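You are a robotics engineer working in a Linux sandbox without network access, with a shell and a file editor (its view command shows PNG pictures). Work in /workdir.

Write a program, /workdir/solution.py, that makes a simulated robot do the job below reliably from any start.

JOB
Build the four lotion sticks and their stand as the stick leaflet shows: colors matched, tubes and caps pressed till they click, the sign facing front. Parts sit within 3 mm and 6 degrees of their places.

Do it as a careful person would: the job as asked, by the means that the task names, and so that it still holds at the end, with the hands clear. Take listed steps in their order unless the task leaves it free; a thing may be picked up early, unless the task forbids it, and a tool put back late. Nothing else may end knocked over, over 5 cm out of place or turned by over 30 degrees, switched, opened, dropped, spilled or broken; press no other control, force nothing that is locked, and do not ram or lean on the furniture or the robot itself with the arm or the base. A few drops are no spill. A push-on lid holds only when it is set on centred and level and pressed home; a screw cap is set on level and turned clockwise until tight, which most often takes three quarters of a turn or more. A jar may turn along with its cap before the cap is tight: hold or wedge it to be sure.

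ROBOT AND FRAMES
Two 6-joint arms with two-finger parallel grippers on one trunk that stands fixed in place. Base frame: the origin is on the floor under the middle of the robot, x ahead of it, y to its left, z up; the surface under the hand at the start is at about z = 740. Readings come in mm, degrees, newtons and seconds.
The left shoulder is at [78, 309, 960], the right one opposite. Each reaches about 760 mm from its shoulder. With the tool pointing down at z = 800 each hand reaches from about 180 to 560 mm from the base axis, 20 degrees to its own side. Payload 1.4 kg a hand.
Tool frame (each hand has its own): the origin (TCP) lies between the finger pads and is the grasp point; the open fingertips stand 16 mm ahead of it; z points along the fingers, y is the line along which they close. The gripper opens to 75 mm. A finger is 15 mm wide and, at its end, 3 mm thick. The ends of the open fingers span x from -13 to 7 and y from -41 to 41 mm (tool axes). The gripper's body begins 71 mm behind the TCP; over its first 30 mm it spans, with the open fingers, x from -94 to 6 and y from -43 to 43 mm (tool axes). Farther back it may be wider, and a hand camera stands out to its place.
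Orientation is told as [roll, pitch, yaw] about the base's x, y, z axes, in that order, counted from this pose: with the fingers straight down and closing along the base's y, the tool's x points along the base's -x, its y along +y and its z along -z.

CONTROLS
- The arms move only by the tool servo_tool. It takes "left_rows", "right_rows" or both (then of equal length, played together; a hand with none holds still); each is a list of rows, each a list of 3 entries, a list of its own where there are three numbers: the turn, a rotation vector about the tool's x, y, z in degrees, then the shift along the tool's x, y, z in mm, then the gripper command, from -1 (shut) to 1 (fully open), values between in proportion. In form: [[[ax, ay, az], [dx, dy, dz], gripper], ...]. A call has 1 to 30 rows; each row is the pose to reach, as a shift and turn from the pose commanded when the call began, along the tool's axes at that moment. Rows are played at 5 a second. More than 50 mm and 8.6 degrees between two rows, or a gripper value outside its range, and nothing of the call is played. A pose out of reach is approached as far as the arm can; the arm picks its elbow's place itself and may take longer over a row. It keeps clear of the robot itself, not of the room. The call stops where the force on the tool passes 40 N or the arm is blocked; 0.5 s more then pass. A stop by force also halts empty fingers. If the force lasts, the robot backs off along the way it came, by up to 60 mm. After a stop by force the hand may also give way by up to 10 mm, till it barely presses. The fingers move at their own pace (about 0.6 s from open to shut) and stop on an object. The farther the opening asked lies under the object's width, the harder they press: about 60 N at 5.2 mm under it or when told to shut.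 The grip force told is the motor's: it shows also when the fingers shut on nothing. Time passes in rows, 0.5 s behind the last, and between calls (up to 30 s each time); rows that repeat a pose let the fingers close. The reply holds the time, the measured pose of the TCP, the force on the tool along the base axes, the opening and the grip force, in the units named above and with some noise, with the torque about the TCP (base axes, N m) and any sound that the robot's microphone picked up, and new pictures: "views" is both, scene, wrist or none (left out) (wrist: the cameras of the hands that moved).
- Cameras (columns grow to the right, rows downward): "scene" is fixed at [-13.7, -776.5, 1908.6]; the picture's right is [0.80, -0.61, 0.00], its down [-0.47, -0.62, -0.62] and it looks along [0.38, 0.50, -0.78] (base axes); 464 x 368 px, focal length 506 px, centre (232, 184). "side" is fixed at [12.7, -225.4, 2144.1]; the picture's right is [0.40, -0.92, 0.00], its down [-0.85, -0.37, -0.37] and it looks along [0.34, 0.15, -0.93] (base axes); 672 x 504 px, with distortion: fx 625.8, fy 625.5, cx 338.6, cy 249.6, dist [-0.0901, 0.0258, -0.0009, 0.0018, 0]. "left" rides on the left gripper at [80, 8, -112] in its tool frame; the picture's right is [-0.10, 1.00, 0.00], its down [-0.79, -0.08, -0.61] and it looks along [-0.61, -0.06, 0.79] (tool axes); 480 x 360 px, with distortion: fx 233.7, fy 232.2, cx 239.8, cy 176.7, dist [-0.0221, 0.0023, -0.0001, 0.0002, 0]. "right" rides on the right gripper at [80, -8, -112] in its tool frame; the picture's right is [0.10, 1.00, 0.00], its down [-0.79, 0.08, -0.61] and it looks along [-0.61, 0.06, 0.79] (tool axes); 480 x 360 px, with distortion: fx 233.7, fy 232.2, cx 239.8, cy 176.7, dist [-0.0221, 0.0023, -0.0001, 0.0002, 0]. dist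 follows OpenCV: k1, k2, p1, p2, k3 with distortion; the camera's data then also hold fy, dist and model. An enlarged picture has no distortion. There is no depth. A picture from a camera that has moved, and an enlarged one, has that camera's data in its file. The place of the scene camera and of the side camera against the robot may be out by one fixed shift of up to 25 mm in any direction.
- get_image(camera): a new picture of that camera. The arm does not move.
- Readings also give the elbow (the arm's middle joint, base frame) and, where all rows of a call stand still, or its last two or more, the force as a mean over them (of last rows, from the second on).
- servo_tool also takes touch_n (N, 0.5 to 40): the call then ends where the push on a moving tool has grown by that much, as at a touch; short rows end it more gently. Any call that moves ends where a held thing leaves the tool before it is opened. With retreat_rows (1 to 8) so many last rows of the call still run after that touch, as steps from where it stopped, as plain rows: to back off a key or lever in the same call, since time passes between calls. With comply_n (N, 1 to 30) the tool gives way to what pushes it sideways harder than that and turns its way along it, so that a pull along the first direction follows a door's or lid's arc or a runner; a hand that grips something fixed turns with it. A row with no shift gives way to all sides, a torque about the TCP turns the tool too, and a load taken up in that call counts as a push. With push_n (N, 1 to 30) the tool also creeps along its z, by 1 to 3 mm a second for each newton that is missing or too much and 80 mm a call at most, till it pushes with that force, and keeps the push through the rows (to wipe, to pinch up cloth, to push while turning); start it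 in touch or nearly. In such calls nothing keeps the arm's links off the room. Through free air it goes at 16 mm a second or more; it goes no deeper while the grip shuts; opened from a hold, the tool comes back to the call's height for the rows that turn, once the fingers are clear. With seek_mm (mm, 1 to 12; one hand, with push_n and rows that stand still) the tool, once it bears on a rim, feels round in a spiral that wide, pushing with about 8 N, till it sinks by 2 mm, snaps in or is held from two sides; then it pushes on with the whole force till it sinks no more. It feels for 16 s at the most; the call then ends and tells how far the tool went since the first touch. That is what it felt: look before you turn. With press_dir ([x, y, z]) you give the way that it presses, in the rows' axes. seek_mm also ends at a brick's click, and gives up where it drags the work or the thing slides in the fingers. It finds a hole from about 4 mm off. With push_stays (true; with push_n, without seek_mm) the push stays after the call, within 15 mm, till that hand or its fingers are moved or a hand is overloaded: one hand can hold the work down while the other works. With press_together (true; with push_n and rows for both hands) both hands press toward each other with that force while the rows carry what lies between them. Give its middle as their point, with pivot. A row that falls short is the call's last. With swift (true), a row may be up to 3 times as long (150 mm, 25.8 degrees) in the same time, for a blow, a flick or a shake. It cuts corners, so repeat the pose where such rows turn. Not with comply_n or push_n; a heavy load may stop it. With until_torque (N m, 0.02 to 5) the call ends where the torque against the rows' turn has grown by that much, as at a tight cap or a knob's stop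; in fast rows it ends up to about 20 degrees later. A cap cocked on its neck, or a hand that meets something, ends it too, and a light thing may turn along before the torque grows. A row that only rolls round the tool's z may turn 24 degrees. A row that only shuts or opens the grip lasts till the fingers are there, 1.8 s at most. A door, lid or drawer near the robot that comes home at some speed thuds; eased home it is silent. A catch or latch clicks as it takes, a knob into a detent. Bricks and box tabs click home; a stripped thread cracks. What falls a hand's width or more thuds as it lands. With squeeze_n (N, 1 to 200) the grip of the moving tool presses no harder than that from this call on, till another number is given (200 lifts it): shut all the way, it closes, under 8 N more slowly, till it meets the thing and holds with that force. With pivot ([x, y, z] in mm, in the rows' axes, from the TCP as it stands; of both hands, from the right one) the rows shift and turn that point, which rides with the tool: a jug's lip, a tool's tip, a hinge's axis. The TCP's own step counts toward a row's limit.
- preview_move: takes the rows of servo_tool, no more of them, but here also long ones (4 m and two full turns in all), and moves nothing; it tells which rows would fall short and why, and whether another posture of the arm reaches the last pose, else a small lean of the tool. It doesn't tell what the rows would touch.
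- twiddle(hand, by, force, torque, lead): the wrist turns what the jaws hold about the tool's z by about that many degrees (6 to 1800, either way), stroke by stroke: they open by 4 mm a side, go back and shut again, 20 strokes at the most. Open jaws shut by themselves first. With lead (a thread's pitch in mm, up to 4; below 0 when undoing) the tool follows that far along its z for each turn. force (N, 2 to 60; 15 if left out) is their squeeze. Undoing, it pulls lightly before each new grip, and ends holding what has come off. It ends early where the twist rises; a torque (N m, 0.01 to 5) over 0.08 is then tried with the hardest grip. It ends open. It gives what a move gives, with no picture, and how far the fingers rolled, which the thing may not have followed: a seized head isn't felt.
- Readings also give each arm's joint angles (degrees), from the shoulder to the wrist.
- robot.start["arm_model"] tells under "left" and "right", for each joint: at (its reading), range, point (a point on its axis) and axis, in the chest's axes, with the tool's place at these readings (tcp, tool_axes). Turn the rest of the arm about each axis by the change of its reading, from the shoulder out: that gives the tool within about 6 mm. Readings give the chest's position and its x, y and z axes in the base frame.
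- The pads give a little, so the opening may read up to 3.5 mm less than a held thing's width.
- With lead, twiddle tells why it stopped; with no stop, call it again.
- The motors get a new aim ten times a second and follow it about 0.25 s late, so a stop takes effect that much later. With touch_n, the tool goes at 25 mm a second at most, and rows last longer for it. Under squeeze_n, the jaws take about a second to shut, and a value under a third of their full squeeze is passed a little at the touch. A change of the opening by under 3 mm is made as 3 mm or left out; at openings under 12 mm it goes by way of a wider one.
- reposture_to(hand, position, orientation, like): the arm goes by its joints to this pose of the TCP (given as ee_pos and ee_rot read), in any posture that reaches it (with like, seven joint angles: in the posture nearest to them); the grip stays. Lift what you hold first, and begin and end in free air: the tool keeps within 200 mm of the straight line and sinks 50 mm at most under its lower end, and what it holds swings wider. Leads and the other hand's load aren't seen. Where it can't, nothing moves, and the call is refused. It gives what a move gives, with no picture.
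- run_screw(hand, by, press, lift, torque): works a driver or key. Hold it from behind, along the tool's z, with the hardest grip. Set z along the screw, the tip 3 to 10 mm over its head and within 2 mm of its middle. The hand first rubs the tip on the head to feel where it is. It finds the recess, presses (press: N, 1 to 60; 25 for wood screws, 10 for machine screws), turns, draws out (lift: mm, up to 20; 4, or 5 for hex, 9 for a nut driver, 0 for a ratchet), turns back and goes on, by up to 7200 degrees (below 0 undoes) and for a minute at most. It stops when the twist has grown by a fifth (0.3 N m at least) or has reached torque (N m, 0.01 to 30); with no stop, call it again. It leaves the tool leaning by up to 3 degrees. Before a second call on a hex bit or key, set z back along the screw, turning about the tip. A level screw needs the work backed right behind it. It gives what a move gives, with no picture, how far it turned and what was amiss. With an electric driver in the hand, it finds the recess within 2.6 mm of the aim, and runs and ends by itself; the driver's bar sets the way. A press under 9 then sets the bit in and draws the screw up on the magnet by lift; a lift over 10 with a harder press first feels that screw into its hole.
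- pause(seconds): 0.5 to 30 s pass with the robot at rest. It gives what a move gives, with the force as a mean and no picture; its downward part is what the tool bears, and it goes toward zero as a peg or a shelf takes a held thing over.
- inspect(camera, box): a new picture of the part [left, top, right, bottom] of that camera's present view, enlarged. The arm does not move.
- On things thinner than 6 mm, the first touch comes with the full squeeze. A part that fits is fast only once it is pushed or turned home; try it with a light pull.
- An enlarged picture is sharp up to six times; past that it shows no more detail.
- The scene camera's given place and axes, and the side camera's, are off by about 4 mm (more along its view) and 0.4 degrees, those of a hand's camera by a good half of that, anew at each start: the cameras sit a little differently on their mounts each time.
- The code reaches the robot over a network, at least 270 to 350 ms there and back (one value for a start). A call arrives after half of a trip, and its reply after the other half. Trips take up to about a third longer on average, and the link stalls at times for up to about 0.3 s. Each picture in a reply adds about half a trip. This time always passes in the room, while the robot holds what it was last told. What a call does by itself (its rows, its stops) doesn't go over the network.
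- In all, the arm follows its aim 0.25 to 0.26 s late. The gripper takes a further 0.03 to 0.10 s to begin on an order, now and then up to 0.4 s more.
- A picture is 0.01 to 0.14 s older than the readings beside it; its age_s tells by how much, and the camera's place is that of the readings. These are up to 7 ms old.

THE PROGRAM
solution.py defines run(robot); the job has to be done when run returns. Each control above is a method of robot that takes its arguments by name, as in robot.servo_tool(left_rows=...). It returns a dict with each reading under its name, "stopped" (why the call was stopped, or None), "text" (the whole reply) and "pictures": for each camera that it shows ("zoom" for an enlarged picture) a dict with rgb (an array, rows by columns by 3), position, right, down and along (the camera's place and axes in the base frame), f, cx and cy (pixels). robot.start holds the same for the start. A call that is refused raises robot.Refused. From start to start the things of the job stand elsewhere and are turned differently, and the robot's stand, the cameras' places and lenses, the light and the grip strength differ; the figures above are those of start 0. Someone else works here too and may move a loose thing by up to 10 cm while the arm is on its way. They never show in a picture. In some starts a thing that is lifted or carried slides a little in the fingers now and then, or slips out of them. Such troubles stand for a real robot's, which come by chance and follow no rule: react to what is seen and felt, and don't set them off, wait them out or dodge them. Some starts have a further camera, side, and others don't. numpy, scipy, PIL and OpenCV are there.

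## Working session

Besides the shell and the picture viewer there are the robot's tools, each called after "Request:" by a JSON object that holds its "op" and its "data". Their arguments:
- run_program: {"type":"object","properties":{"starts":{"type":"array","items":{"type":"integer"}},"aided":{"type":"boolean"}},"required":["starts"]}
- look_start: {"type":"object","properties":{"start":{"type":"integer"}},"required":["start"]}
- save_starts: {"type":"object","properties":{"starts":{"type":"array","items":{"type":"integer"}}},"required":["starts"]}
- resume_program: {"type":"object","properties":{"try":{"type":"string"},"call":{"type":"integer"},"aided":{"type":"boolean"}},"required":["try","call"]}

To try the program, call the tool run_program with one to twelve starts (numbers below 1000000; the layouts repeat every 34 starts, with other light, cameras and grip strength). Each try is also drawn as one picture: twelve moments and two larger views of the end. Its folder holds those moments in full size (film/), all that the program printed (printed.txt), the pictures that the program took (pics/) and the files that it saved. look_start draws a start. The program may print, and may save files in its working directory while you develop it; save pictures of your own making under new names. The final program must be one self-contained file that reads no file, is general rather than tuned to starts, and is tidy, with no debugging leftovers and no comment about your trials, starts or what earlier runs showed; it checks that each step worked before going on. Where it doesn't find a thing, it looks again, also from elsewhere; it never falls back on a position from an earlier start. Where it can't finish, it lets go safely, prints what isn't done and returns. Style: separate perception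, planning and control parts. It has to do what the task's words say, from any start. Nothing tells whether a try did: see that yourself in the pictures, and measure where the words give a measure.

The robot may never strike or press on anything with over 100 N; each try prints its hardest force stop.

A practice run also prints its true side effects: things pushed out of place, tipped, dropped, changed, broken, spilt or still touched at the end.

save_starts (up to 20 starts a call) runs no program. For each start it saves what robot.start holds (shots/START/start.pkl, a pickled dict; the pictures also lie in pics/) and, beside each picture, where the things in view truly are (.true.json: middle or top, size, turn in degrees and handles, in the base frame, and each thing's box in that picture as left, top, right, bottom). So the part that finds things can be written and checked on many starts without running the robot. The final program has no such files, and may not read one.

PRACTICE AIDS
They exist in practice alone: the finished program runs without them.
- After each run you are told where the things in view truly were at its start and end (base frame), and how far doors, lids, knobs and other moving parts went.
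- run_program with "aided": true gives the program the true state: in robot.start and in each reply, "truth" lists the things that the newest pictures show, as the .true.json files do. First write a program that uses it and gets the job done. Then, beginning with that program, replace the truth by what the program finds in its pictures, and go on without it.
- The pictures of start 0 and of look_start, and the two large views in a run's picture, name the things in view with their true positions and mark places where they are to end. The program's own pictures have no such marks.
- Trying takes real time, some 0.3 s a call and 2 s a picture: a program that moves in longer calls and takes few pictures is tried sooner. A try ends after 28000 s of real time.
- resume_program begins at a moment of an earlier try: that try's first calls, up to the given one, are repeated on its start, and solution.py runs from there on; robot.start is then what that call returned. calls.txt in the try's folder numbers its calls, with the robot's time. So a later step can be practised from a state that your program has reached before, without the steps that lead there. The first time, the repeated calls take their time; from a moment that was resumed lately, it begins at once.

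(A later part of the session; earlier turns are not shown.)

```bash
cd /workdir && cat src/50_control.py src/55_looking.py dev/hooks.py dev/job.py tools/job.sh tools/sum.py tools/ed.py tools/st.py
```

```text
# ======================================================================================
# Control 1: moving the arms
# ======================================================================================

ROW_MM, ROW_DEGREES = 42.0, 7.5
SWERVE = np.array([0.45, 0, 0, 0, 0.6, 0.8])


def downward(arm, force):
    """The options of a move that presses straight down."""
    return {"push_n": force, "press_dir": (-arm.pose[2, :3]).tolist()}


class Driver:
    """Moves the arms and takes pictures."""

    def __init__(self, robot):
        self.robot = robot
        pictures = {name: robot.get_image(camera=name)["pictures"][name] for name in ("left", "right")}
        self.world = World(robot.start, pictures)
        self.asked = {arm.name: WIDEST for arm in self.world.arms}
        self.sounds = []

    def call(self, name, **arguments):
        reply = getattr(self.robot, name)(**arguments)
        for arm in self.world.arms:
            if f"{arm.name}_ee_pos" in reply:
                arm.read(reply)
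        self.sounds += [line for line in reply["text"].splitlines() if line.startswith("heard")]
        for arm in self.world.arms:
            part = arm.held
            if part and (arm.opening < HANDLING[part.kind].width / 2
                         or f"{arm.name} hand): the held thing left" in (reply.get("stopped") or "")):
                part.lose()
                arm.held = None
                raise Failed(f"the {part.name} isn't in the fingers")
        return reply

    def heard_click(self):
        return any(word in sound for sound in self.sounds for word in ("snap", "click"))

    def play(self, arm, readings, **options):
        """Sends poses, as the arm would read them, as rows."""
        back, grip = inverse(arm.reading), 2 * self.asked[arm.name] / WIDEST - 1
        rows = [[turn_of(back @ pose).tolist(), (back @ pose)[:3, 3].tolist(), grip] for pose in readings]
        return self.call("servo_tool", **{f"{arm.name}_rows": rows}, **options)

    def follow(self, arm, path, pace=ROW_MM, rest=0, **options):
        """Moves through joint angles at `pace` mm a row; False if the move was stopped."""
        knots = np.array([arm.angles] + list(path))
        poses = [arm.chain.forward(angles)[0] for angles in knots]
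        steps = [difference(b, a) for a, b in zip(poses, poses[1:])]
        cost = np.cumsum([0] + [max(length(s[:3]) / pace, length(s[3:]) / ROW_DEGREES, 1e-6) for s in steps])
        marks = np.linspace(0, cost[-1], int(cost[-1]) + 2)[1:]
        rows = [arm.chain.forward(angles)[0] for angles in np.transpose([np.interp(marks, cost, k) for k in knots.T])]
        rows += rows[-1:] * rest
        while rows:
            first, rows = rows[:29], rows[29:]
            if self.play(arm, first, **options)["stopped"]:
                return False
        return True

    def travel(self, arm, goal, opening=None):
        """Goes to a pose through free air."""
        if opening is not None:
            self.asked[arm.name] = opening
        path = route(self.world, arm, goal, max(arm.opening, self.asked[arm.name]))
        arrived = self.follow(arm, path, 32 if arm.held else ROW_MM, rest=1)
        if not arrived or length(difference(goal, arm.pose)) > 25:
            raise Failed(f"the {arm.name} hand was stopped on its way")

    def park(self, arm):
        goal = tool_pose((290, 350 * arm.side, 1000), 0, 5)
        if length(difference(goal, arm.pose)) > 40:
            self.travel(arm, goal)

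    def line(self, arm, *goals, pace=15.0, **options):
        """Goes straight through poses; False if the move was stopped."""
        path = [arm.angles]
        for goal in goals:
            leg = straight(arm, goal, path[-1])
            if leg is None:
                raise Failed(f"the {arm.name} hand can't reach {np.round(goal[:3, 3])}")
            path += leg
        return self.follow(arm, path[1:], pace, **options)

    def settle(self, arm, goal, within, at=PAD):
        """Corrects what friction and sag have left of the way to a pose, as it shows at a point of the tool."""
        for _ in range(4):
            miss = apply(goal, at) - apply(arm.pose, at)
            if length(miss[:2]) < within and abs(miss[2]) < 1.2 and length(difference(goal, arm.pose)[3:]) < 1.0:
                break
            self.line(arm, goal)

    def land(self, arm, goal, height=8.0):
        """Comes down on a pose slowly, each joint always from the same side, so that friction acts alike."""
        end = arm.angles_for(goal, arm.angles)
        top = arm.angles_for(shift(Z * height) @ goal, arm.angles)
        if end is None or top is None:
            raise Failed(f"the {arm.name} hand can't reach {np.round(goal[:3, 3])}")
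        rows = [arm.chain.forward(end + (top - end) * down + SWERVE * aside)[0]
                for down, aside in zip((1, 1, 0.83, 0.66, 0.5, 0.33, 0.16, 0), (0.5, 1, 0.75, 0.5, 0.25, 0, 0, 0))]
        return not self.play(arm, rows)["stopped"]

    def grip(self, arm, opening, **options):
        self.asked[arm.name] = opening
        self.play(arm, [arm.reading] * 2, **options)

    def push(self, arm, force, rows, aside=(0, 0), **options):
        """Creeps down till the tool pushes with a force."""
        self.play(arm, [shift(*aside, 0) @ arm.reading] * rows, **downward(arm, force), **options)

    def relax(self, arm):
        """Takes the strain out of the soft arm, so that it won't spring when it lets go."""
        self.push(arm, 1, 5, comply_n=1)

    def picture(self, arm, points=None, margin=8.0):
        """A picture of a hand's camera, enlarged so that it just holds the points."""
        if points is None:
            return View(self.call("get_image", camera=arm.name)["pictures"][arm.name], arm.gain)
        seen = apply(inverse(arm.camera), points)
        pixels, size = arm.lens.pixels(seen), arm.lens.size
        extra = margin * arm.lens.focal[0] / max(seen[:, 2].min(), 50)
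        low, high = np.clip(pixels.min(0) - extra, 0, size), np.clip(pixels.max(0) + extra, 0, size)
        half = size / 2 * np.clip(((high - low) / size).max(), 1 / 6, 1)
        middle = np.clip((low + high) / 2, half, size - half)
        box = [int(round(value)) for value in (*(middle - half), *(middle + half))]
        return View(self.call("inspect", camera=arm.name, box=box)["pictures"]["zoom"], arm.gain)


# ======================================================================================
# Control 2: looking for things
# ======================================================================================


def on_table(point, margin):
    return 150 - margin < point[0] < 700 + margin and -680 - margin < point[1] < 560 + margin


def white_balance(arm, view):
    """The gains that give the mat in front of the robot its usual colour."""
    spots = [(x, y, TABLE_Z) for x in range(190, 380, 8) for y in range(-500, 460, 8)]
    spots = apply(inverse(arm.camera), spots)
    eye = arm.mount[:3, 3]
    free = view.shows(view.pixels(spots)) & ~arm.hand[0].hides(apply(arm.mount, spots), eye, 3)
    return np.divide(MATERIALS["mat"][0], np.median(view.sample(view.pixels(spots[free])[None])[0], axis=0) + 1)


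def upright_rests(thing):
    yaws = {"stand": range(0, 360, 6), "tray": range(-120, -59, 4), "sign": range(0, 360, 6), "post": range(0, 90, 15)}
    return [standing(0, 0, TABLE_Z if thing.kind in ("stand", "tray") else TRAY_Z, yaw)
            for yaw in yaws.get(thing.kind, [0])]


class Scout:
    """Finds and measures things with the hands' cameras."""

    def __init__(self, driver):
        self.driver, self.world = driver, driver.world

    def look(self, arm, things, points=None, margin=10.0):
        """Measures things anew in one enlarged picture of them, or of the points; returns what was seen."""
        view = self.driver.picture(arm, np.vstack([t.skin for t in things]) if points is None else points, margin)
        seen = []
        for thing in things:
            if thing not in seen:
                seen += self.world.measure(arm, view, thing)
        return seen

    def go_to_see(self, arm, points, but=(), across=None):
        """Takes a hand to where its camera sees the points; False if there is no such place."""
        for tool in itertools.islice(vantages(self.world, arm, points, but, across), 8):
            try:
                route(self.world, arm, tool, WIDEST)
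            except Failed:
                continue
            self.driver.travel(arm, tool, WIDEST)
            return True
        return False

    def free_arms(self, point):
        return sorted((arm for arm in self.world.arms if not arm.held), key=lambda arm: length(arm.chain.foot - point))

    def confirm(self, thing, arm=None):
        """Whether a thing is where it is thought to be, as seen from where a hand is or else from elsewhere."""
        if arm and thing in self.look(arm, [thing], margin=20):
            return True
        for arm in self.free_arms(thing.middle):
            self.driver.park(self.world.other(arm))
            if self.go_to_see(arm, thing.skin, [thing]) and thing in self.look(arm, [thing], margin=20):
                return True
        return False

    def guesses(self, arm, view, thing, allowed=on_table):
        others = [other for other in self.world.known() if other is not thing and other.kind != "tray"]
        found = search(view, arm.camera, thing.shape, thing.material, upright_rests(thing), allowed,
                       self.world.in_the_way(arm.camera, [thing]),
                       [other.skin for other in others if other.material == thing.material])
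        if thing.kind not in ("stand", "tray"):
            found = [(score, shift(Z * (self.world.floor(pose[:3, 3]) - TRAY_Z)) @ pose) for score, pose in found]
        return [(score, pose) for score, pose in found if thing.kind == "tray"
                or all(gap_between((thing.shape, pose), (other.shape, other.pose)) > -4 for other in others)]

    def best_match(self, arm, view, thing, poses, spread):
        """Puts a thing at the pose that fits a picture best, and returns that match."""
        matches = []
        for pose in poses:
            thing.put(pose, spread)
            matches.append((pose, self.world.match(arm, view, [thing])))
        thing.place, match = max(matches, key=lambda pair: pair[1].fit.support[0] * min(pair[1].fit.seen[0], 0.6))
        return match

    def find(self, arm, view, thing, allowed=on_table):
        """Looks for a thing in a picture and checks the best guesses in enlarged ones."""
        world, tried = self.world, []
        for score, pose in self.guesses(arm, view, thing, allowed):
            near = apply(pose, thing.shape.middle)
            if score < 0.2 or len(tried) == 3:
                break
            if any(length(near - other) < 20 for other in tried):
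                continue
            tried.append(near)
            close = self.driver.picture(arm, apply(pose, thing.shape.skin), 20)
            guesses = self.guesses(arm, close, thing, lambda point, margin: length((point - near)[:2]) < 30 + margin)
            match = self.best_match(arm, close, thing, [pose] + [guess for _, guess in guesses[:4]], SPOTTED)
            if match.fit.support[0] > 0.6 and match.fit.seen[0] > 0.6:
                if thing.kind == "tray":
                    pose = nudge(thing.pose, match.fit.values[6:])
                    pose = arm.camera @ inverse(nudge(arm.camera, match.fit.values[:6])) @ pose
                    thing.place = standing(*pose[:2, 3], TABLE_Z, yaw_of(pose))
                else:
                    world.accept(match)
                if thing.kind == "post":
                    self.find_slot(arm, thing)
                return True
            thing.place = None
        return False

    def find_slot(self, arm, post):
        """Turns a post's model so that its slot is where a picture of its top shows it."""
        top = post.skin[post.shape.skin[:, 2] > 120]
        view = self.driver.picture(arm, top, 4)
        self.world.accept(self.best_match(arm, view, post, [pose for _, pose in turned(post.pose, 90)], SHIFTED))

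    def survey(self):
        """Looks for whatever isn't known from a few high places."""
        world, driver = self.world, self.driver
        for arm, tray in zip(world.arms, world.trays):
            kinds = ("dial", "tube", "post") if arm.side > 0 else ("cap", "refill", "sign")
            wanted = [world.stand, tray] + [part for kind in kinds for part in world.parts[kind]]
            middle = 320 * arm.side - 50
            for place, heading, tilt in (((370, 90 * arm.side - 50, 1020), -15 * arm.side, 14),
                                         ((350, middle, 1030), 0, 10), ((420, middle, 1060), 0, 30),
                                         ((420, middle + 70, 1060), 0, 30), ((420, middle - 70, 1060), 0, 30)):
                driver.travel(arm, tool_pose(place, heading, tilt))
                view = driver.picture(arm)
                if world.stand.known:
                    world.measure(arm, view, world.stand)
                for thing in wanted:
                    if not thing.known and (thing is world.stand or place[1] * arm.side > 150):
                        self.find(arm, view, thing, lambda p, m: on_table(p, m) and (
                            thing.kind != "tray" or p[1] * arm.side > 0))
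                if all(thing.known for thing in wanted):
                    break
            driver.park(arm)
        for tube in world.parts["tube"]:
            if tube.known and world.trays[0].known:
                tube.place = standing(*tube.place[:3, 3], yaw_of(world.trays[0].pose))

    def balance_colours(self):
        for arm in self.world.arms:
            self.driver.travel(arm, tool_pose((300, 300 * arm.side, 1000), 0), WIDEST)
            arm.gain = white_balance(arm, self.driver.picture(arm))

    def locate(self, thing):
        """Finds a thing that isn't known: first from here, then round where it was last seen, then all over."""
        world, driver = self.world, self.driver
        if thing.known:
            return
        hints = [] if thing.last_seen is None else [thing.last_seen]
        if any(self.seek(arm, thing) for spot in hints for arm in self.free_arms(spot)[:1]):
            return
        for spot in hints * 2 + [(x, y) for x in (520, 300) for y in (-50, 250, -350)]:
            area = np.array([(spot[0] + x, spot[1] + y, TABLE_Z + 20)
                             for x, y in itertools.product(range(-100, 101, 50), repeat=2)])
            for arm in self.free_arms(area[12]):
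                if length((arm.chain.foot - area[12])[:2]) < 720:
                    driver.park(world.other(arm))
                    if self.go_to_see(arm, area, across=area[12] - arm.camera[:3, 3]) and self.seek(arm, thing):
                        return
        raise Failed(f"the {thing.name} is nowhere to be seen")

    def seek(self, arm, thing):
        view = self.driver.picture(arm)
        if self.world.stand.known:
            self.world.measure(arm, view, self.world.stand)
        return self.find(arm, view, thing)


# ---------------------------------------------------------------- development hooks
import pickle,time,os,sys,traceback
np.set_printoptions(precision=1,suppress=True,linewidth=220)
class Dev:
    n=0;calls=0;log=open('dev.txt','w');t=0;driver=None;last=None;truth={};keep=True;reply=None;F=0;loud=False
def T(x): return x[:3,3]
def say(*a,loud=False):
    line=f'[{Dev.calls} {Dev.t:.0f}s] '+' '.join(str(x) for x in a)
    Dev.log.write(line+'\n');Dev.log.flush()
    if loud: print(line)
def short(n): return ''.join(w[0] for w in n.split()[:-1])+n.split()[-1][:3].title()
def draw_layers(layers,hidden):
    v=layers[0].view;im=np.ascontiguousarray((255*(np.clip(v.rgb,0,255)/255)**.8).astype(np.uint8)[...,::-1])
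    for l in layers:
        c=visible_contour(*l,[(o.shape,o.pose) for o in layers if o is not l]+list(hidden))[0]
        if not len(c.points): continue
        px,n,sh=trace(v,c,l.pose);o,w=edge_candidates(v,c,px,n,2);s=np.minimum(1,(w*np.exp(-.5*o**2)).max(1)/.3)
        for p,k in zip(px,s): cv2.circle(im,tuple((p*16).astype(int)),14,(0,int(255*k),int(255*(1-k))) if k<.99 else (255,255,0),-1,cv2.LINE_AA,4)
    return im
_align=align_shapes
def align_shapes(layers_of,covariance,hidden_by):
    fit=_align(layers_of,covariance,hidden_by);Dev.n+=1
    L=layers_of(fit.values);names={id(t.shape):t.name for t in Dev.driver.world.things}
    nm=[names.get(id(l.shape),'?') for l in L]
    im=draw_layers(L,hidden_by);cv2.putText(im,f'{Dev.n} {nm[0]} {fit.support[0]:.2f}',(4,352),0,.55,(0,255,255),1,cv2.LINE_AA)
    os.makedirs('fit',exist_ok=True);cv2.imwrite(f'fit/{Dev.n:04d}.jpg',im)
    say(f'  fit{Dev.n}',' '.join(f'{short(n)}:{s:.2f}' for n,s in zip(nm[:4],fit.support)),f'({len(nm)}) seen {fit.seen[0]:.2f}',fit.values[:6],fit.values[6:12])
    if Dev.last is not None and Dev.keep:
        pickle.dump(dict(pic=Dev.last,gain=Dev.gain,names=nm,poses=[l.pose for l in L],up=L[0].up,support=fit.support,seen=fit.seen,
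             hidden=[(names.get(id(s),None),p) for s,p in hidden_by],openings=[a.opening for a in Dev.driver.world.arms]),open(f'fit/{Dev.n:04d}.pkl','wb'))
    return fit
_call=Driver.call
def call(self,name,**k):
    Dev.driver=self;q0={a.name:a.angles for a in self.world.arms};r0={a.name:a.reading for a in self.world.arms}
    r=_call(self,name,**k);Dev.calls+=1;Dev.t=r.get('t',Dev.t);Dev.reply=r
    if name in('inspect','get_image'):
        Dev.last=list(r['pictures'].values())[0];Dev.gain=[a.gain for a in self.world.arms if a.name==k['camera']][0]
    else:
        known=('t:','left_','right_','chest','left joints','right joints')
        extra=[l[:150] for l in r['text'].split('\n') if l and not l.startswith(known)]
        for a in self.world.arms:
            if a.name+'_rows' in k or k.get('hand')==a.name:
                Dev.F=r[a.name+'_ft_force'];rows=k.get(a.name+'_rows',[[[0,0,0],[0,0,0],0]])
                goal=r0[a.name]@shift(rows[-1][1])@turn(rows[-1][0]);q=a.chain.refine(goal,a.angles)
                if q is not None: open('moves.txt','a').write(' '.join([str(Dev.calls),a.name[0],str(len(rows)),str(int(len(k)>1)),str(int(a.held is not None))]+[f'{x:.3f}' for x in (*q0[a.name],*q,*a.angles)])+'\n')
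                say(f'  {a.name[0].upper()} n={len(rows)}',T(goal)-T(r0[a.name]),*[f'{x}={y}' for x,y in k.items() if 'rows' not in x and x!='press_dir'],'err',T(a.reading)-T(goal),'at',T(a.pose),'F',np.array(r[a.name+'_ft_force']),'w',a.opening,r[a.name+'_finger_force'],(r['stopped'] or '')[:90],*extra)
    return r
Driver.call=call
_init=Driver.__init__
def init(self,robot): Dev.driver=None;_init(self,robot);Dev.calls=2;Dev.driver=self
Driver.__init__=init
def show(world):
    for t in world.known(): say('   ',t.name,t.pose[:3,3],f'yaw {bearing(t.pose[:3,0]):.1f} lean {lean(t.pose):.1f}')
    for a in world.arms: say('   ',a.name,a.errors)
def rel(w,th): P=inverse(w.stand.pose)@th.pose;return f'{th.name} on stand {T(P)} lean {lean(P):.1f} yaw {bearing(P[:3,0]):.1f}'
def state_of(o): return {k:(('ref',v.name) if isinstance(v,(Thing,Arm)) else v) for k,v in o.__dict__.items() if k not in('belief','shape','chain','lens')}
def save(d,name):
    w=d.world
    pickle.dump(dict(calls=Dev.calls,cov=w.belief.covariance,things=[state_of(t) for t in w.things+w.arms],asked=d.asked,start=Dev.start,pics=Dev.pics),open(f'{name}.state','wb'))
    say('SAVED',name,'after call',Dev.calls)
def begin(robot,state=None):
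    if state is None:
        Dev.start={k:v for k,v in robot.start.items() if k!='pictures'};Dev.pics={k:robot.start['pictures'][k] for k in('left','right')};return Driver(robot)
    s=pickle.load(open(state,'rb'));Dev.start,Dev.pics=s['start'],s['pics']
    d=Driver.__new__(Driver);d.robot=robot;d.world=w=World(s['start'],s['pics']);d.asked=s['asked'];d.sounds=[]
    by={t.name:t for t in w.things+w.arms};w.belief.covariance=s['cov']
    for t,v in zip(w.things+w.arms,s['things']): t.__dict__.update({k:(by[x[1]] if isinstance(x,tuple) and x and x[0]=='ref' else x) for k,x in v.items()})
    Dev.driver=d;Dev.calls=s['calls'];return d
def wrap_method(cls,name,after=None,before=None):
    f=getattr(cls,name)
    def g(self,*a,**k):
        if before: before(self,*a,**k)
        r=f(self,*a,**k)
        if after: after(self,r,*a,**k)
        return r
    setattr(cls,name,g)
class Stat: lands=dips=0;t0=0
def _look(s,r,touched=False):
    m=difference(s.part.pose,s.target())
    say(sys._getframe(2).f_code.co_name,s.part.name,''.join(str(r.count(t)) for t in [s.part]+(s.bases or [s.world.stand])),m[:3],m[3:],'grasp',T(s.part.place),'F',np.array(Dev.F),*[f'lean {lean(t.place):.1f}' for t in s.bases])
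wrap_method(Fitter,'look',_look)
def _inc(n):
    def f(*a,**k): setattr(Stat,n,getattr(Stat,n)+1)
    return f
wrap_method(Driver,'land',_inc('lands'));wrap_method(Fitter,'dip',_inc('dips'))
def _take(s,part,plan): say('=====',part.name,plan.arm.name,'tilt',round(180-lean(plan.hold)),'headings',round(bearing(-(part.pose@plan.hold)[:3,0])),round(bearing(-(s.world.stand.pose@plan.seat@plan.hold)[:3,0])))
wrap_method(Builder,'take',lambda s,r,part,plan: say('held',T(part.place),turn_of(plan.hold@part.place),plan.arm.opening),_take)
def _placed(s,r,part):
    say('PLACED',part.built,rel(s.world,part),'lands',Stat.lands,'dips',Stat.dips,f'cpu {time.process_time():.0f}');Stat.lands=Stat.dips=0;save(s.driver,part.name.replace(' ','_'))
wrap_method(Builder,'place',_placed)
wrap_method(Scout,'survey',lambda s,r:(show(s.world),save(s.driver,'survey')))
wrap_method(Builder,'drag_stand',lambda s,r:(say('DRAGGED',T(s.world.stand.pose),round(yaw_of(s.world.stand.pose))),save(s.driver,'stand')))
wrap_method(Builder,'recover',lambda s,r:save(s.driver,f'recover{Dev.calls}'),lambda s:say('TROUBLE',sys.exc_info()[1],[f.name for f in traceback.extract_tb(sys.exc_info()[2])][2:]))
wrap_method(Scout,'locate',None,lambda s,t:t.known or say('LOCATE',t.name,t.last_seen))
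wrap_method(Scout,'find',lambda s,r,arm,view,t,*a:say('find',t.name,r,T(t.pose) if r else '',round(lean(t.pose)) if r else ''))
_run=run
def run(robot):
    Dev.keep=KEEP
    if STATE:
        d=begin(robot,STATE);Scout.balance_colours=Scout.survey=lambda s:None
    else: d=begin(robot)
    Driver.__new__=lambda c,r:d;Driver.__init__=lambda s,r:None
    try: _run(robot)
    except Exception: say(traceback.format_exc()[-600:],loud=True)
    say('END');print(Dev.calls,'calls',f'{Dev.t:.0f}s cpu {time.process_time():.0f}')
#!/bin/sh
# job.sh [state-file] : full job with logging
cd /workdir; (cat src/[0-9]*.py dev/hooks.py; echo "STATE='${1:+/workdir/runs/$1.state}';KEEP=${KEEP:-True}"; cat dev/job.py $EXTRA) > solution.py; python3 -m py_compile solution.py
"""sum.py RUN : one line of retries per start, then the troubles"""
import re,glob,sys
for f in sorted(glob.glob(f'/workdir/runs/{sys.argv[1]}_*/dev.txt'),key=lambda f:int(f.split('start')[1].split('/')[0])):
    t=open(f).read();o=[]
    for m in re.finditer(r'PLACED (\w+) (?:(\w)\w* )?(\w+) on stand .*lands (\d+) dips (\d+)',t):
        if int(m[5])>1 or m[1]=='False' or int(m[4])>5: o.append(f"{m[2] or ''}{m[3]}:{m[4]}/{m[5]}{'' if m[1]=='True' else '!'}")
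    print(f.split('/')[3][4:],'drags',t.count('DRAGGED'),'placed',t.count('PLACED True'),*o,'oor',t.count('out of reach'),'thud',t.count('thud'))
    for m in list(re.finditer(r'\[(\d+) \d+s\] TROUBLE (.*?) \[(.*)\]',t))[:int(sys.argv[2]) if len(sys.argv)>2 else 4]:
        print('     ',m[1],m[2],'<',*[x for x in re.findall(r"'(\w+)'",m[3]) if x not in('g','call','play','follow','place')][-3:])
def sub(f,a,b,n=1):
    f='/workdir/'+f;s=open(f).read();assert s.count(a)>=1,(f,a);open(f,'w').write(s.replace(a,b) if n==0 else s.replace(a,b,n))
def cut(f,a,b,new):
    f='/workdir/'+f;s=open(f).read();i=s.index(a);j=s.index(b,i+1) if b else len(s);open(f,'w').write(s[:i]+new+s[j:])
"""offline: load a saved state -> world"""
import sys,pickle,numpy as np
sys.path.insert(0,'/workdir/tools')
from lib import *
g=load('99');globals().update(g);np.set_printoptions(precision=1,suppress=True,linewidth=200)
def state(f):
    s=pickle.load(open(f,'rb'));w=World(s['start'],s['pics'])
    by={t.name:t for t in w.things+w.arms};w.belief.covariance=s['cov']
    for t,v in zip(w.things+w.arms,s['things']): t.__dict__.update({k:(by[x[1]] if isinstance(x,tuple) and x and x[0]=='ref' else x) for k,x in v.items()})
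    return w
```

```bash
cd /workdir && ls runs | tail -20; ls runs/024_start5 | head -40; python3 tools/sum.py 024 12; cat /tmp/s6.py
```

```text
017_start6
018_start6
019_start6
020_start6
021_start6
022_start6
023_start1
023_start18
023_start3
023_start7
024_start0
024_start10
024_start11
024_start12
024_start13
024_start2
024_start4
024_start5
024_start8
024_start9
blue_cap.state
blue_dial.state
blue_refill.state
blue_tube.state
calls.txt
dev.txt
film
film.png
first_post.state
fit
green_cap.state
green_dial.state
green_refill.state
green_tube.state
moves.txt
orange_cap.state
orange_dial.state
orange_refill.state
orange_tube.state
pics
printed.txt
purple_cap.state
purple_dial.state
purple_refill.state
purple_tube.state
recover1089.state
recover1144.state
recover1202.state
recover167.state
recover856.state
recover977.state
second_post.state
sign.state
solution.py
stand.state
survey.state
start0 drags 7 placed 18 spost:5/1! sign:38/15! oor 0 thud 0
      841 the fingers took the sign badly < take
      844 the sign isn't where it was < take approach
      980 the sign doesn't go in < fit enter
      1099 the sign isn't where it was < take approach
      1159 the sign is nowhere to be seen < locate
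      1169 the sign isn't where it was < take approach
start2 drags 1 placed 19 pcap:6/1 spost:9/3! oor 0 thud 0
      565 the blue cap isn't where it was < take approach
start4 drags 0 placed 0 oor 0 thud 0
start5 drags 1 placed 18 ocap:3/2 spost:5/1! sign:3/1! sign:56/22! oor 0 thud 0
      166 the purple tube isn't where it was < take approach
      854 the sign doesn't go in < fit enter
      975 the sign doesn't go in < fit enter
      1088 the sign isn't where it was < take approach
      1143 the sign is nowhere to be seen < locate
      1201 the sign is nowhere to be seen < locate
start8 drags 0 placed 0 oor 0 thud 0
start9 drags 2 placed 19 pcap:4/2 spost:2/1! oor 1 thud 0
start10 drags 5 placed 12 oor 8 thud 0
      42 the stand isn't where it was < drag_stand approach
      49 the right hand can't reach < drag_stand approach line
      531 the left hand was stopped on its way < fit park travel
      557 the purple cap doesn't go home < fit press
      584 the purple cap doesn't go home < fit press
      611 the purple cap doesn't go home < fit press
      644 the purple cap doesn't go home < fit press
      677 the purple cap doesn't go home < fit press
      704 the purple cap doesn't go home < fit press
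start11 drags 0 placed 0 oor 0 thud 0
start12 drags 2 placed 19 gcap:4/2 spost:6/2! oor 0 thud 0
start13 drags 4 placed 18 gcap:3/2 spost:15/3! oor 2 thud 0
      265 the orange tube isn't where it was < take approach
      782 the right hand can't reach < come travel route
      784 no hand can bring the sign to its place < plan_transfer
      786 no hand can bring the sign to its place < plan_transfer
      788 no hand can bring the sign to its place < plan_transfer
      790 no hand can bring the sign to its place < plan_transfer
      791 no hand can bring the sign to its place < plan_transfer
      792 no hand can bring the sign to its place < plan_transfer
import sys;sys.path.insert(0,"/workdir/tools")
from cal import *
np.set_printoptions(precision=1,suppress=True,linewidth=200)
import re
L=open('/workdir/runs/024_start5/dev.txt').read();ims=[]
for call in (708,711,766,769,826):
    n=int(re.findall(rf'\[{call} .*fit(\d+) Sig',L)[-1]);p=pickle.load(open(f'/workdir/runs/024_start5/fit/{n:04d}.pkl','rb'))
    P=dict(zip(p['names'],p['poses']));v=View(p['pic'],p['gain']);S=inverse(P['stand'])
    print(call,'ends',apply(S@P['sign'],[(-99,0,0),(99,0,0)]).ravel(),*[apply(S@P[k],(0,0,150)) for k in P if 'post' in k])
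    c=v.pixels(apply(P['second post'],(3,0,148)))
    ims.append(cv2.resize(cv2.getRectSubPix(np.clip(p['pic']['rgb'][...,::-1]*1.6,0,255).astype(np.uint8),(56,70),(float(c[0]),float(c[1]))),None,fx=5,fy=5,interpolation=cv2.INTER_CUBIC))
tile(ims,5,'/tmp/m.png')
```

```bash
cd /workdir && for s in 2 9 12; do echo "#### $s"; awk '/===== first post/{f=1} f' runs/024_start$s/dev.txt | grep -v '  fit' | grep -E 'PLACED|=====|held|^\[[0-9]+ [0-9]+s\] (come|add_eye|aim|dip|enter|lower|press) sign' | cut -c1-200; done
```

```text
#### 2
[606 1219s] ===== first post left tilt 22 headings 0 0
[621 1248s] held [ 44.5  -0.4 117.7] [-0.8 -0.2  0. ] 15.5
[651 1308s] PLACED True first post on stand [-100.1   35.4    9.5] lean 0.4 yaw 0.4 lands 2 dips 1 cpu 243
[651 1308s] ===== second post left tilt 30 headings 1 -89
[661 1327s] held [ 60.7   0.1 113.1] [ 0.2  0.  -0.1] 15.2
[727 1488s] PLACED False second post on stand [100.3  35.1   9.9] lean 0.9 yaw -90.5 lands 9 dips 3 cpu 285
[727 1488s] ===== second post right tilt 8 headings 90 1
[741 1516s] held [ 15.2  -0.4 126.3] [0.2 0.2 0. ] 15.2
[771 1578s] PLACED True second post on stand [100.1  35.1   9.7] lean 0.1 yaw -179.4 lands 3 dips 1 cpu 297
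[771 1578s] ===== sign right tilt 17 headings 91 90
[784 1602s] held [45.1  0.1 43.4] [ 0.1  1.1 -0.2] 3.0
[787 1610s] come sign 110 [ 3.6 -0.8 62.9] [-0.5 -0.   0. ] grasp [44.9  0.1 43.4] F [3.  4.  0.3] lean 0.2 lean 0.1
[791 1620s] add_eye sign 221 [ 4.   0.3 65.9] [-1.8  0.1  0.3] grasp [43.4  0.1 41.3] F [0.  0.4 1.4] lean 0.1 lean 0.2
[794 1626s] aim sign 221 [ 0.5 -2.4 54.8] [-0.4 -0.4 -0.4] grasp [43.3  0.1 41.4] F [1.8 3.4 0.8] lean 0.1 lean 0.3
[797 1632s] aim sign 221 [-0.5  0.4 53.9] [0.3 0.1 0. ] grasp [43.2  0.1 41.2] F [0.6 2.3 1.2] lean 0.1 lean 0.3
[800 1637s] dip sign 221 [-0.3 -0.5 45.4] [ 0.1  0.3 -0.2] grasp [43.3  0.1 41.2] F [3.3 3.4 1.6] lean 0.2 lean 0.1
[803 1642s] lower sign 221 [ 0.7  1.5 34.5] [ 0.4 -0.4 -0.2] grasp [43.2  0.  41.3] F [ 0.2 -0.2  1.3] lean 0.1 lean 0.7
[806 1647s] lower sign 221 [ 0.1  0.4 20.6] [ 0.1 -0.3 -0.4] grasp [42.9 -0.  41.2] F [-1.2 -0.3  0.8] lean 0.1 lean 0.7
[809 1654s] lower sign 221 [-0.3 -0.1  4.8] [-0.1  0.2 -0.2] grasp [42.9 -0.  41.4] F [-2.8 -2.4 -1.2] lean 0.2 lean 1.2
[812 1660s] press sign 221 [-0.4 -0.4 -0.8] [ 0.1  0.2 -0.3] grasp [43.  -0.  41.3] F [0.8 2.4 7. ] lean 0.3 lean 1.3
[817 1673s] PLACED True sign on stand [ -0.4  36.1 110.5] lean 0.2 yaw 0.0 lands 2 dips 1 cpu 315
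#### 9
[584 1150s] ===== first post left tilt 22 headings -9 0
[597 1173s] held [ 44.6  -0.3 118.2] [-1.3 -0.1 -0. ] 15.5
[624 1224s] PLACED True first post on stand [-100.1   35.4    9.2] lean 0.5 yaw 0.6 lands 2 dips 1 cpu 227
[624 1224s] ===== second post left tilt 30 headings -9 -89
[634 1244s] held [ 58.7   1.  108.8] [-0.5  0.5 -0. ] 15.5
[664 1314s] PLACED False second post on stand [100.3  35.4   9.4] lean 0.8 yaw -90.3 lands 2 dips 1 cpu 246
[664 1314s] ===== second post right tilt 8 headings 90 1
[676 1340s] held [ 14.8  -0.2 126.9] [ 0.2  0.1 -0.1] 15.1
[712 1412s] PLACED True second post on stand [100.1  35.2   8.7] lean 0.3 yaw 179.9 lands 5 dips 1 cpu 259
[712 1412s] ===== sign right tilt 17 headings 88 90
[722 1433s] held [44.2 -0.1 46.8] [0.1 3.8 0.1] 3.2
[725 1438s] come sign 110 [ 0.1  2.3 63.2] [ 1.  -0.6  0.4] grasp [43.5 -0.1 47.5] F [ 2.8  2.6 -0.3] lean 0.2 lean 0.3
[729 1456s] add_eye sign 221 [ 0.5  4.8 67. ] [ 1.8 -0.5  0.5] grasp [40.5  0.  45.4] F [ 1.   1.8 -0.2] lean 0.2 lean 0.3
[732 1464s] aim sign 221 [-1.5 -1.9 53.6] [-0.4 -0.1 -0.5] grasp [40.5 -0.2 45.5] F [2.  2.2 0.7] lean 0.1 lean 0.3
[735 1472s] aim sign 221 [ 1.2 -0.5 52.9] [-0.3 -0.4 -0.2] grasp [40.5 -0.3 45.5] F [2.6 1.9 1.3] lean 0.1 lean 0.3
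[738 1477s] aim sign 221 [ 0.9  0.3 56. ] [-0.1 -0.3  0.1] grasp [40.5 -0.4 45.5] F [ 0.4 -0.3  1.5] lean 0.1 lean 0.3
[741 1483s] aim sign 221 [-0.   0.2 49.5] [0.1 0.1 0. ] grasp [40.5 -0.4 45.6] F [3.1 4.2 1.3] lean 0.1 lean 0.3
[744 1487s] dip sign 221 [ 0.4 -0.6 46.7] [-0.1  0.2 -0.3] grasp [40.7 -0.4 45.7] F [ 1.1  1.1 -1. ] lean 0.4 lean 0.5
[747 1493s] lower sign 221 [ 0.3 -0.4 32.3] [ 0.3 -0.3 -0.2] grasp [40.7 -0.5 45.6] F [3.4 4.3 0.7] lean 0.4 lean 0.6
[750 1499s] lower sign 221 [ 0.2  0.2 22.2] [ 0.2 -0.4 -0.5] grasp [40.7 -0.5 45.2] F [ 0.6 -0.3  1.3] lean 0.4 lean 1.1
[753 1504s] lower sign 221 [-0.3 -0.1  7.7] [ 0.  -0.2 -0.7] grasp [40.4 -0.5 45.4] F [-1.1 -0.9  0.8] lean 0.5 lean 1.5
[756 1511s] lower sign 221 [-0.5  0.3  1.9] [ 0.   0.2 -0.9] grasp [40.3 -0.5 45.2] F [0.7 0.3 1.2] lean 1.2 lean 1.9
[759 1520s] press sign 221 [-0.3  0.3 -0.8] [-0.   0.2 -1. ] grasp [40.5 -0.4 45.2] F [-0.7 -0.5  4.8] lean 1.3 lean 1.9
[764 1533s] PLACED True sign on stand [  0.4  35.2 110.8] lean 0.1 yaw 0.3 lands 4 dips 1 cpu 287
#### 12
[613 1164s] ===== first post left tilt 38 headings 2 1
[628 1190s] held [65.5 -0.1 99.6] [ 1.2 -0.  -0. ] 15.3
[664 1256s] PLACED True first post on stand [-100.3   35.1   10.1] lean 0.2 yaw 0.7 lands 4 dips 1 cpu 237
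[664 1256s] ===== second post left tilt 30 headings 5 -89
[678 1280s] held [ 59.2   1.4 110.1] [-0.9  0.6 -0. ] 15.3
[726 1402s] PLACED False second post on stand [100.1  35.2   9.7] lean 0.6 yaw -91.1 lands 6 dips 2 cpu 271
[726 1402s] ===== second post right tilt 8 headings 90 1
[738 1426s] held [ 15.    0.4 126.7] [ 0.4 -0.2 -0.1] 15.2
[771 1490s] PLACED True second post on stand [100.   35.2   9.6] lean 0.1 yaw 180.0 lands 4 dips 1 cpu 282
[771 1490s] ===== sign right tilt 20 headings 98 91
[785 1515s] held [69.9  0.3 34.8] [ 0.1  2.3 -0.3] 3.0
[788 1523s] come sign 110 [ 0.9  2.8 66.2] [-0.1  0.1  0.5] grasp [69.9  0.2 34.9] F [-2.  -2.1 -1.3] lean 0.1 lean 0.1
[792 1535s] add_eye sign 221 [ 1.3  1.3 69.8] [-2.5  0.   0.7] grasp [70.1  0.  31.5] F [ 0.5 -0.9  1.9] lean 0.1 lean 0.1
[795 1543s] aim sign 221 [-0.7 -2.9 52.5] [-0.6 -0.3 -0.8] grasp [70.2 -0.1 31.4] F [3.1 4.1 2. ] lean 0.2 lean 0.1
[798 1549s] aim sign 221 [-0.3  0.1 53.5] [ 0.1  0.1 -0.3] grasp [70.2 -0.2 31.5] F [2.5 3.2 0.7] lean 0.2 lean 0.1
[801 1554s] dip sign 221 [-0.1  0.  46.5] [ 0.2 -0.  -0.3] grasp [70.2 -0.3 31.4] F [2.5 3.1 0.9] lean 0.3 lean 0.1
[804 1559s] lower sign 221 [ 0.3  0.1 34.8] [ 0.2 -0.2 -0.1] grasp [70.2 -0.3 31.3] F [-0.1 -0.3  1.3] lean 0.3 lean 0.3
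[807 1564s] lower sign 221 [ 0.7  0.9 20.9] [ 0.1 -0.1 -0.2] grasp [70.2 -0.4 31.3] F [-4.  -3.2 -1.6] lean 0.3 lean 0.7
[810 1569s] lower sign 221 [ 0.2 -0.9  7.4] [-0.2 -0.1 -0.2] grasp [70.2 -0.4 31.2] F [1.2 1.7 1.5] lean 0.7 lean 0.7
[813 1573s] lower sign 221 [ 0.2 -0.7  1.9] [ 0.  -0.2 -0.1] grasp [70.2 -0.5 30.9] F [ 0.1 -0.3  0.8] lean 0.6 lean 0.7
[816 1578s] press sign 221 [ 0.2 -0.8 -1. ] [-0.  -0.3 -0.1] grasp [70.4 -0.5 30.8] F [ 0.4 -1.6  4.1] lean 0.5 lean 0.9
[821 1591s] PLACED True sign on stand [ -0.7  35.5 110.4] lean 0.3 yaw 0.4 lands 2 dips 1 cpu 303
```

```bash
cd /workdir && awk '/===== sign/{f=1} f' runs/024_start5/dev.txt | grep -v '  fit' | grep -E 'PLACED|=====|held|^\[[0-9]+ [0-9]+s\] (come|add_eye|aim|dip|enter|lower|press) sign' | cut -c1-200 | head -70; sed -i 's/(708,711,766,769,826)/(708,711,766,769)/' /tmp/s6.py; python3 /tmp/s6.py
```

```text
[679 1366s] ===== sign right tilt 17 headings 81 87
[693 1392s] held [42.8 -0.1 49.1] [0.  5.2 0.1] 3.5
[696 1399s] come sign 110 [-1.2  0.5 62.2] [ 1.6 -0.6  0.2] grasp [41.5 -0.  51.2] F [3.7 3.9 1.4] lean 0.1 lean 0.3
[700 1411s] add_eye sign 221 [-1.3  2.2 65.1] [ 0.6 -0.1  0.3] grasp [39.4  0.3 49.2] F [0.2 0.  2.6] lean 0.1 lean 0.4
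[703 1419s] aim sign 221 [ 0.3 -0.6 54.6] [-0.3 -0.5 -0.3] grasp [39.4  0.2 49.1] F [1.2 1.9 1.2] lean 0.1 lean 0.4
[706 1425s] aim sign 221 [ 0.3 -0.9 52.1] [-0.1 -0.  -0. ] grasp [39.3  0.1 49. ] F [-0.3  1.2  0.4] lean 0.2 lean 0.4
[709 1432s] aim sign 221 [ 0.7 -0.1 51.8] [ 0.  -0.2 -0.1] grasp [39.3  0.  49.1] F [1.7 2.9 1.7] lean 0.3 lean 0.4
[712 1437s] dip sign 221 [ 0.5  0.4 46.4] [-0.  -0.4 -0.6] grasp [39.2 -0.  49.2] F [2.4 2.2 1.3] lean 0.4 lean 0.8
[715 1446s] lower sign 221 [ 0.1  0.3 34.1] [ 0.2 -0.2 -0.6] grasp [38.8 -0.2 49.1] F [0.9 1.1 0.2] lean 0.8 lean 1.1
[718 1452s] lower sign 221 [-0.  -0.1 20.6] [ 0.1 -0.3 -0.7] grasp [39.2 -0.3 49. ] F [0.2 0.  1.2] lean 1.0 lean 1.7
[721 1458s] lower sign 221 [-0.4 -0.2  6. ] [ 0.1  0.  -0.9] grasp [39.2 -0.3 49.3] F [1.8 1.2 2.2] lean 1.7 lean 2.2
[724 1464s] press sign 221 [-0.3 -0.5  0.1] [ 0.  -0.  -1.1] grasp [39.3 -0.3 49.3] F [-1.2 -0.9  2.1] lean 1.8 lean 2.2
[729 1477s] PLACED False sign on stand [  0.4  36.3 110.7] lean 1.6 yaw 1.3 lands 3 dips 1 cpu 270
[729 1477s] ===== sign right tilt 17 headings 88 87
[739 1494s] held [44.5  0.  47.4] [ 0.   2.7 -0. ] 3.2
[742 1499s] come sign 110 [-2.   2.5 69.1] [ 1.4 -0.2  0.4] grasp [44.   0.  48.6] F [-2.9 -3.2 -1.4] lean 0.4 lean 2.1
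[746 1512s] add_eye sign 221 [-1.3 -0.  72.1] [-1.2  0.1  1.2] grasp [46.   0.1 45.3] F [-0.5 -4.4  1.4] lean 0.4 lean 1.6
[749 1519s] aim sign 221 [-1.4 -1.8 50.9] [-0.9  0.1  0.1] grasp [46.  -0.  45.3] F [3.8 4.8 0.8] lean 0.4 lean 1.4
[752 1525s] aim sign 221 [-0.1 -0.9 52.2] [-0.1 -0.2 -0. ] grasp [46.  -0.  45.4] F [ 2.2  1.5 -0.5] lean 0.4 lean 1.2
[755 1530s] dip sign 221 [ 0.5 -2.3 48.3] [-1.3 -0.3  0.1] grasp [46.8 -0.1 44.5] F [2.8 3.  2.9] lean 0.7 lean 1.2
[758 1536s] enter sign 221 [ 2.9 -0.5 54.6] [-0.7 -0.7  0.3] grasp [46.9 -0.1 44.4] F [-1.9 -1.3 -1.5] lean 0.5 lean 0.9
[761 1542s] aim sign 221 [-2.2 -1.1 52.6] [-0.5  0.5 -0.2] grasp [46.8 -0.1 44.4] F [3.  3.4 0.5] lean 0.4 lean 0.9
[764 1548s] aim sign 221 [-1.   0.4 53.7] [ 0.   0.  -0.2] grasp [46.7 -0.1 44.4] F [1.5 1.7 0.9] lean 0.4 lean 0.8
[767 1555s] aim sign 221 [-0.   0.1 52.4] [ 0.1 -0.1  0.2] grasp [46.7 -0.1 44.5] F [ 3.3  2.8 -0.5] lean 0.4 lean 0.8
[770 1561s] dip sign 221 [ 0.5 -0.9 47.8] [-1.5 -0.1  0. ] grasp [47.5 -0.1 43.2] F [3.1 3.6 2.3] lean 0.9 lean 1.3
[773 1566s] enter sign 221 [ 2.1  0.7 55.1] [-1.  -0.5  0.1] grasp [47.8 -0.1 43.2] F [-1.7 -1.  -1.7] lean 0.5 lean 0.9
[776 1572s] aim sign 221 [-2.  -2.  52.6] [-0.2  0.7 -0.1] grasp [47.7 -0.1 43.1] F [3.2 3.3 1.5] lean 0.5 lean 0.8
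[779 1578s] aim sign 221 [-0.1  0.2 51.2] [-0.1 -0.1  0.2] grasp [47.7 -0.1 43.1] F [3.7 3.4 0.9] lean 0.5 lean 0.8
[782 1583s] dip sign 221 [ 0.3 -1.  48.5] [-1.  -0.1 -0.1] grasp [48.1 -0.2 42.5] F [3.3 2.4 2.3] lean 1.0 lean 1.0
[785 1589s] enter sign 221 [ 1.9  1.3 55.4] [-0.4 -0.5  0.2] grasp [48.4 -0.1 42.5] F [-1.9 -1.7 -3.1] lean 0.5 lean 0.8
[788 1595s] aim sign 221 [-1.8 -1.4 53.6] [-0.4  0.3 -0.3] grasp [48.2 -0.1 42.4] F [1.6 2.8 0.4] lean 0.4 lean 0.8
[791 1601s] aim sign 221 [-0.9 -0.4 51. ] [0.  0.2 0.2] grasp [48.2 -0.1 42.5] F [2.6 4.  2.2] lean 0.4 lean 0.8
[794 1609s] aim sign 221 [ 0.4  0.8 55.2] [0.2 0.1 0.1] grasp [48.2 -0.1 42.4] F [-1.  -0.3  0.9] lean 0.4 lean 0.8
[797 1615s] dip sign 221 [ 0.4 -1.6 46.4] [-2.3 -0.   0. ] grasp [49.7 -0.1 40.5] F [1.6 1.3 2.1] lean 0.4 lean 1.4
[800 1620s] enter sign 221 [ 2.4 -0.8 52.7] [-2.  -0.4 -0.1] grasp [49.7 -0.1 40.3] F [-1.2 -1.3 -2.1] lean 0.4 lean 0.9
[803 1626s] aim sign 221 [-1.9 -2.  53.1] [-0.4  0.2  0.3] grasp [49.6 -0.1 40.4] F [ 3.1  2.9 -0.3] lean 0.3 lean 0.8
[806 1632s] aim sign 221 [-0.9  0.5 53.7] [ 0.1  0.  -0.4] grasp [49.7 -0.1 40.2] F [1.8 1.8 1.2] lean 0.3 lean 0.8
[809 1639s] aim sign 221 [-0.6  0.4 50.6] [0.4 0.2 0. ] grasp [49.7 -0.1 40.4] F [3.5 3.3 1.8] lean 0.3 lean 0.8
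[812 1644s] dip sign 221 [-0.  -0.6 48.5] [-0.9  0.2 -0.2] grasp [50.3 -0.2 39.1] F [1.8 2.3 2.4] lean 0.7 lean 1.0
[815 1649s] enter sign 221 [ 1.7  1.1 56. ] [-0.6 -0.2 -0.1] grasp [50.4 -0.1 39.1] F [-2.1 -1.  -1.4] lean 0.4 lean 0.8
[818 1656s] aim sign 221 [-2.1 -1.6 52.5] [-0.5  0.2 -0. ] grasp [50.4 -0.1 39.1] F [3.1 3.5 2.1] lean 0.3 lean 0.9
[821 1662s] aim sign 221 [-0.6 -0.7 51.1] [-0.1  0.2  0.2] grasp [50.3 -0.2 39.2] F [2.5 2.7 1.7] lean 0.3 lean 0.8
[824 1668s] aim sign 221 [-0.4  0.6 53.3] [ 0.2 -0.   0.1] grasp [50.5 -0.2 39.3] F [0.8 1.4 1.1] lean 0.3 lean 0.8
[827 1673s] dip sign 221 [ 0.5 -0.6 47.8] [-1.3  0.   0. ] grasp [51.2 -0.2 37.5] F [1.7 2.8 2.5] lean 0.5 lean 1.2
[830 1678s] enter sign 221 [ 2.7  0.6 54.5] [-0.9 -0.4  0. ] grasp [51.5 -0.1 37.5] F [-2.1 -1.4 -1.6] lean 0.3 lean 0.9
[833 1684s] aim sign 221 [-2.3 -1.9 52.5] [-0.4  0.4  0.1] grasp [51.4 -0.1 37.7] F [3.6 3.9 2. ] lean 0.3 lean 0.8
[836 1690s] aim sign 221 [-0.5  0.2 52.7] [0. 0. 0.] grasp [51.3 -0.1 37.6] F [2.  2.2 1.3] lean 0.2 lean 0.8
[839 1696s] dip sign 221 [ 0.1 -0.5 48.2] [-1.1  0.  -0.1] grasp [51.9 -0.2 36.8] F [-1.2 -1.1  0.6] lean 0.6 lean 1.0
[842 1701s] enter sign 221 [ 1.8  1.4 55.8] [-0.6 -0.4  0. ] grasp [52.  -0.1 36.7] F [-4.8 -3.  -3.5] lean 0.2 lean 0.9
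[845 1707s] aim sign 221 [-2.1 -2.1 53.7] [-0.6  0.6 -0.4] grasp [52.  -0.1 36.7] F [-1.4 -1.9 -0.1] lean 0.2 lean 0.9
[848 1712s] aim sign 221 [-0.3 -0.7 51.4] [-0.2 -0.1  0.2] grasp [52.  -0.1 36.7] F [1.7 1.9 0.3] lean 0.2 lean 0.9
[851 1717s] dip sign 221 [ 0.3 -0.8 48.3] [-0.9 -0.2  0.1] grasp [52.3 -0.1 35.9] F [1.5 2.3 2.1] lean 0.2 lean 1.0
[854 1722s] enter sign 221 [ 1.6  0.1 53.9] [-0.7 -0.3  0.2] grasp [52.5 -0.1 35.9] F [-0.8 -0.4 -1.2] lean 0.2 lean 0.9
[860 1734s] come sign 110 [-1.5 -1.2 69.6] [0.7 0.3 0.1] grasp [51.1  0.  38.3] F [ 0.5 -0.6  1.5] lean 0.1 lean 0.9
[864 1742s] add_eye sign 221 [-1.6 -4.6 71.1] [-1.9  0.7  0.4] grasp [52.9  0.2 35.6] F [-0.1  0.7  1. ] lean 0.1 lean 0.8
[867 1749s] aim sign 221 [-1.2  0.6 51.2] [-0.5  0.4 -0.2] grasp [52.7  0.3 35.6] F [3.2 3.3 2.4] lean 0.1 lean 0.8
[870 1755s] aim sign 221 [ 0.2 -0.7 52.4] [-0.1 -0.1  0.1] grasp [52.7  0.4 35.7] F [-0.4  0.  -0.3] lean 0.1 lean 0.7
[873 1760s] dip sign 221 [ 0.7 -1.  48.3] [-0.9 -0.2  0.1] grasp [53.1  0.4 34.7] F [2.1 1.  2.4] lean 0.1 lean 0.8
[876 1765s] enter sign 221 [ 2.6  0.2 55.4] [-0.6 -0.4  0.2] grasp [53.4  0.5 34.7] F [-1.2 -2.1 -1.2] lean 0.1 lean 0.7
[879 1771s] aim sign 221 [-1.4 -2.1 53.9] [-0.4  0.5  0.1] grasp [53.3  0.7 34.7] F [0.3 0.7 1.1] lean 0.1 lean 0.6
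[882 1777s] aim sign 221 [-1.   0.1 50.8] [ 0.2  0.2 -0.3] grasp [53.3  0.7 34.7] F [2.  1.4 0.3] lean 0.1 lean 0.5
[885 1782s] aim sign 221 [-0.6  1.1 53.5] [ 0.1 -0.1 -0.1] grasp [53.2  0.8 34.6] F [2.1 1.1 1.9] lean 0.1 lean 0.4
[888 1788s] aim sign 221 [-0.3 -0.3 53.7] [-0.2  0.   0.1] grasp [53.1  0.9 34.7] F [ 0.5 -0.1  1.1] lean 0.2 lean 0.4
[891 1794s] dip sign 221 [ 0.3 -0.8 47.2] [-1.5  0.   0.2] grasp [53.9  0.9 33.2] F [-1.4 -1.2  2.6] lean 0.2 lean 0.5
[894 1799s] enter sign 221 [ 1.7 -0.3 53.4] [-1.3 -0.1  0.2] grasp [54.1  1.  33.2] F [-1.2 -0.7 -1.8] lean 0.2 lean 0.3
[897 1805s] aim sign 221 [-2.  -1.8 52.3] [-0.3  0.5 -0. ] grasp [54.   1.  33.2] F [1.3 2.4 1.5] lean 0.2 lean 0.3
[900 1811s] aim sign 221 [-0.4  0.1 52.7] [ 0.2  0.2 -0. ] grasp [54.   1.1 33.1] F [2.7 1.1 1.4] lean 0.2 lean 0.3
[903 1816s] dip sign 221 [-0.3 -0.5 48.1] [-1.   0.1 -0. ] grasp [54.6  1.1 31.7] F [2.2 1.5 1.3] lean 0.2 lean 0.5
[906 1821s] enter sign 221 [ 1.1  0.5 54.2] [-0.8 -0.1 -0.2] grasp [54.5  1.1 31.9] F [-1.9 -1.7 -2.8] lean 0.2 lean 0.2
[909 1827s] aim sign 221 [-1.5 -1.9 53.4] [-0.5  0.2  0.2] grasp [54.5  1.2 31.9] F [-0.3  0.8  1.2] lean 0.2 lean 0.1
708 ends [-98.5  35.1 162.9  99.5  36.2 162.8] [-100.2   34.1  160.6] [100.8  36.6 159.5]
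711 ends [-98.9  35.8 157.3  99.1  36.4 157.4] [-100.1   33.4  160.8] [101.   37.9 159.3]
766 ends [-97.9  33.3 163.6 100.1  37.6 163.3] [-100.6   34.   160.1] [102.8  38.5 158.3]
769 ends [-95.6  33.1 156.3 102.3  37.4 161.7] [105.3  37.6 158.7] [-100.7   32.8  160.1]
```

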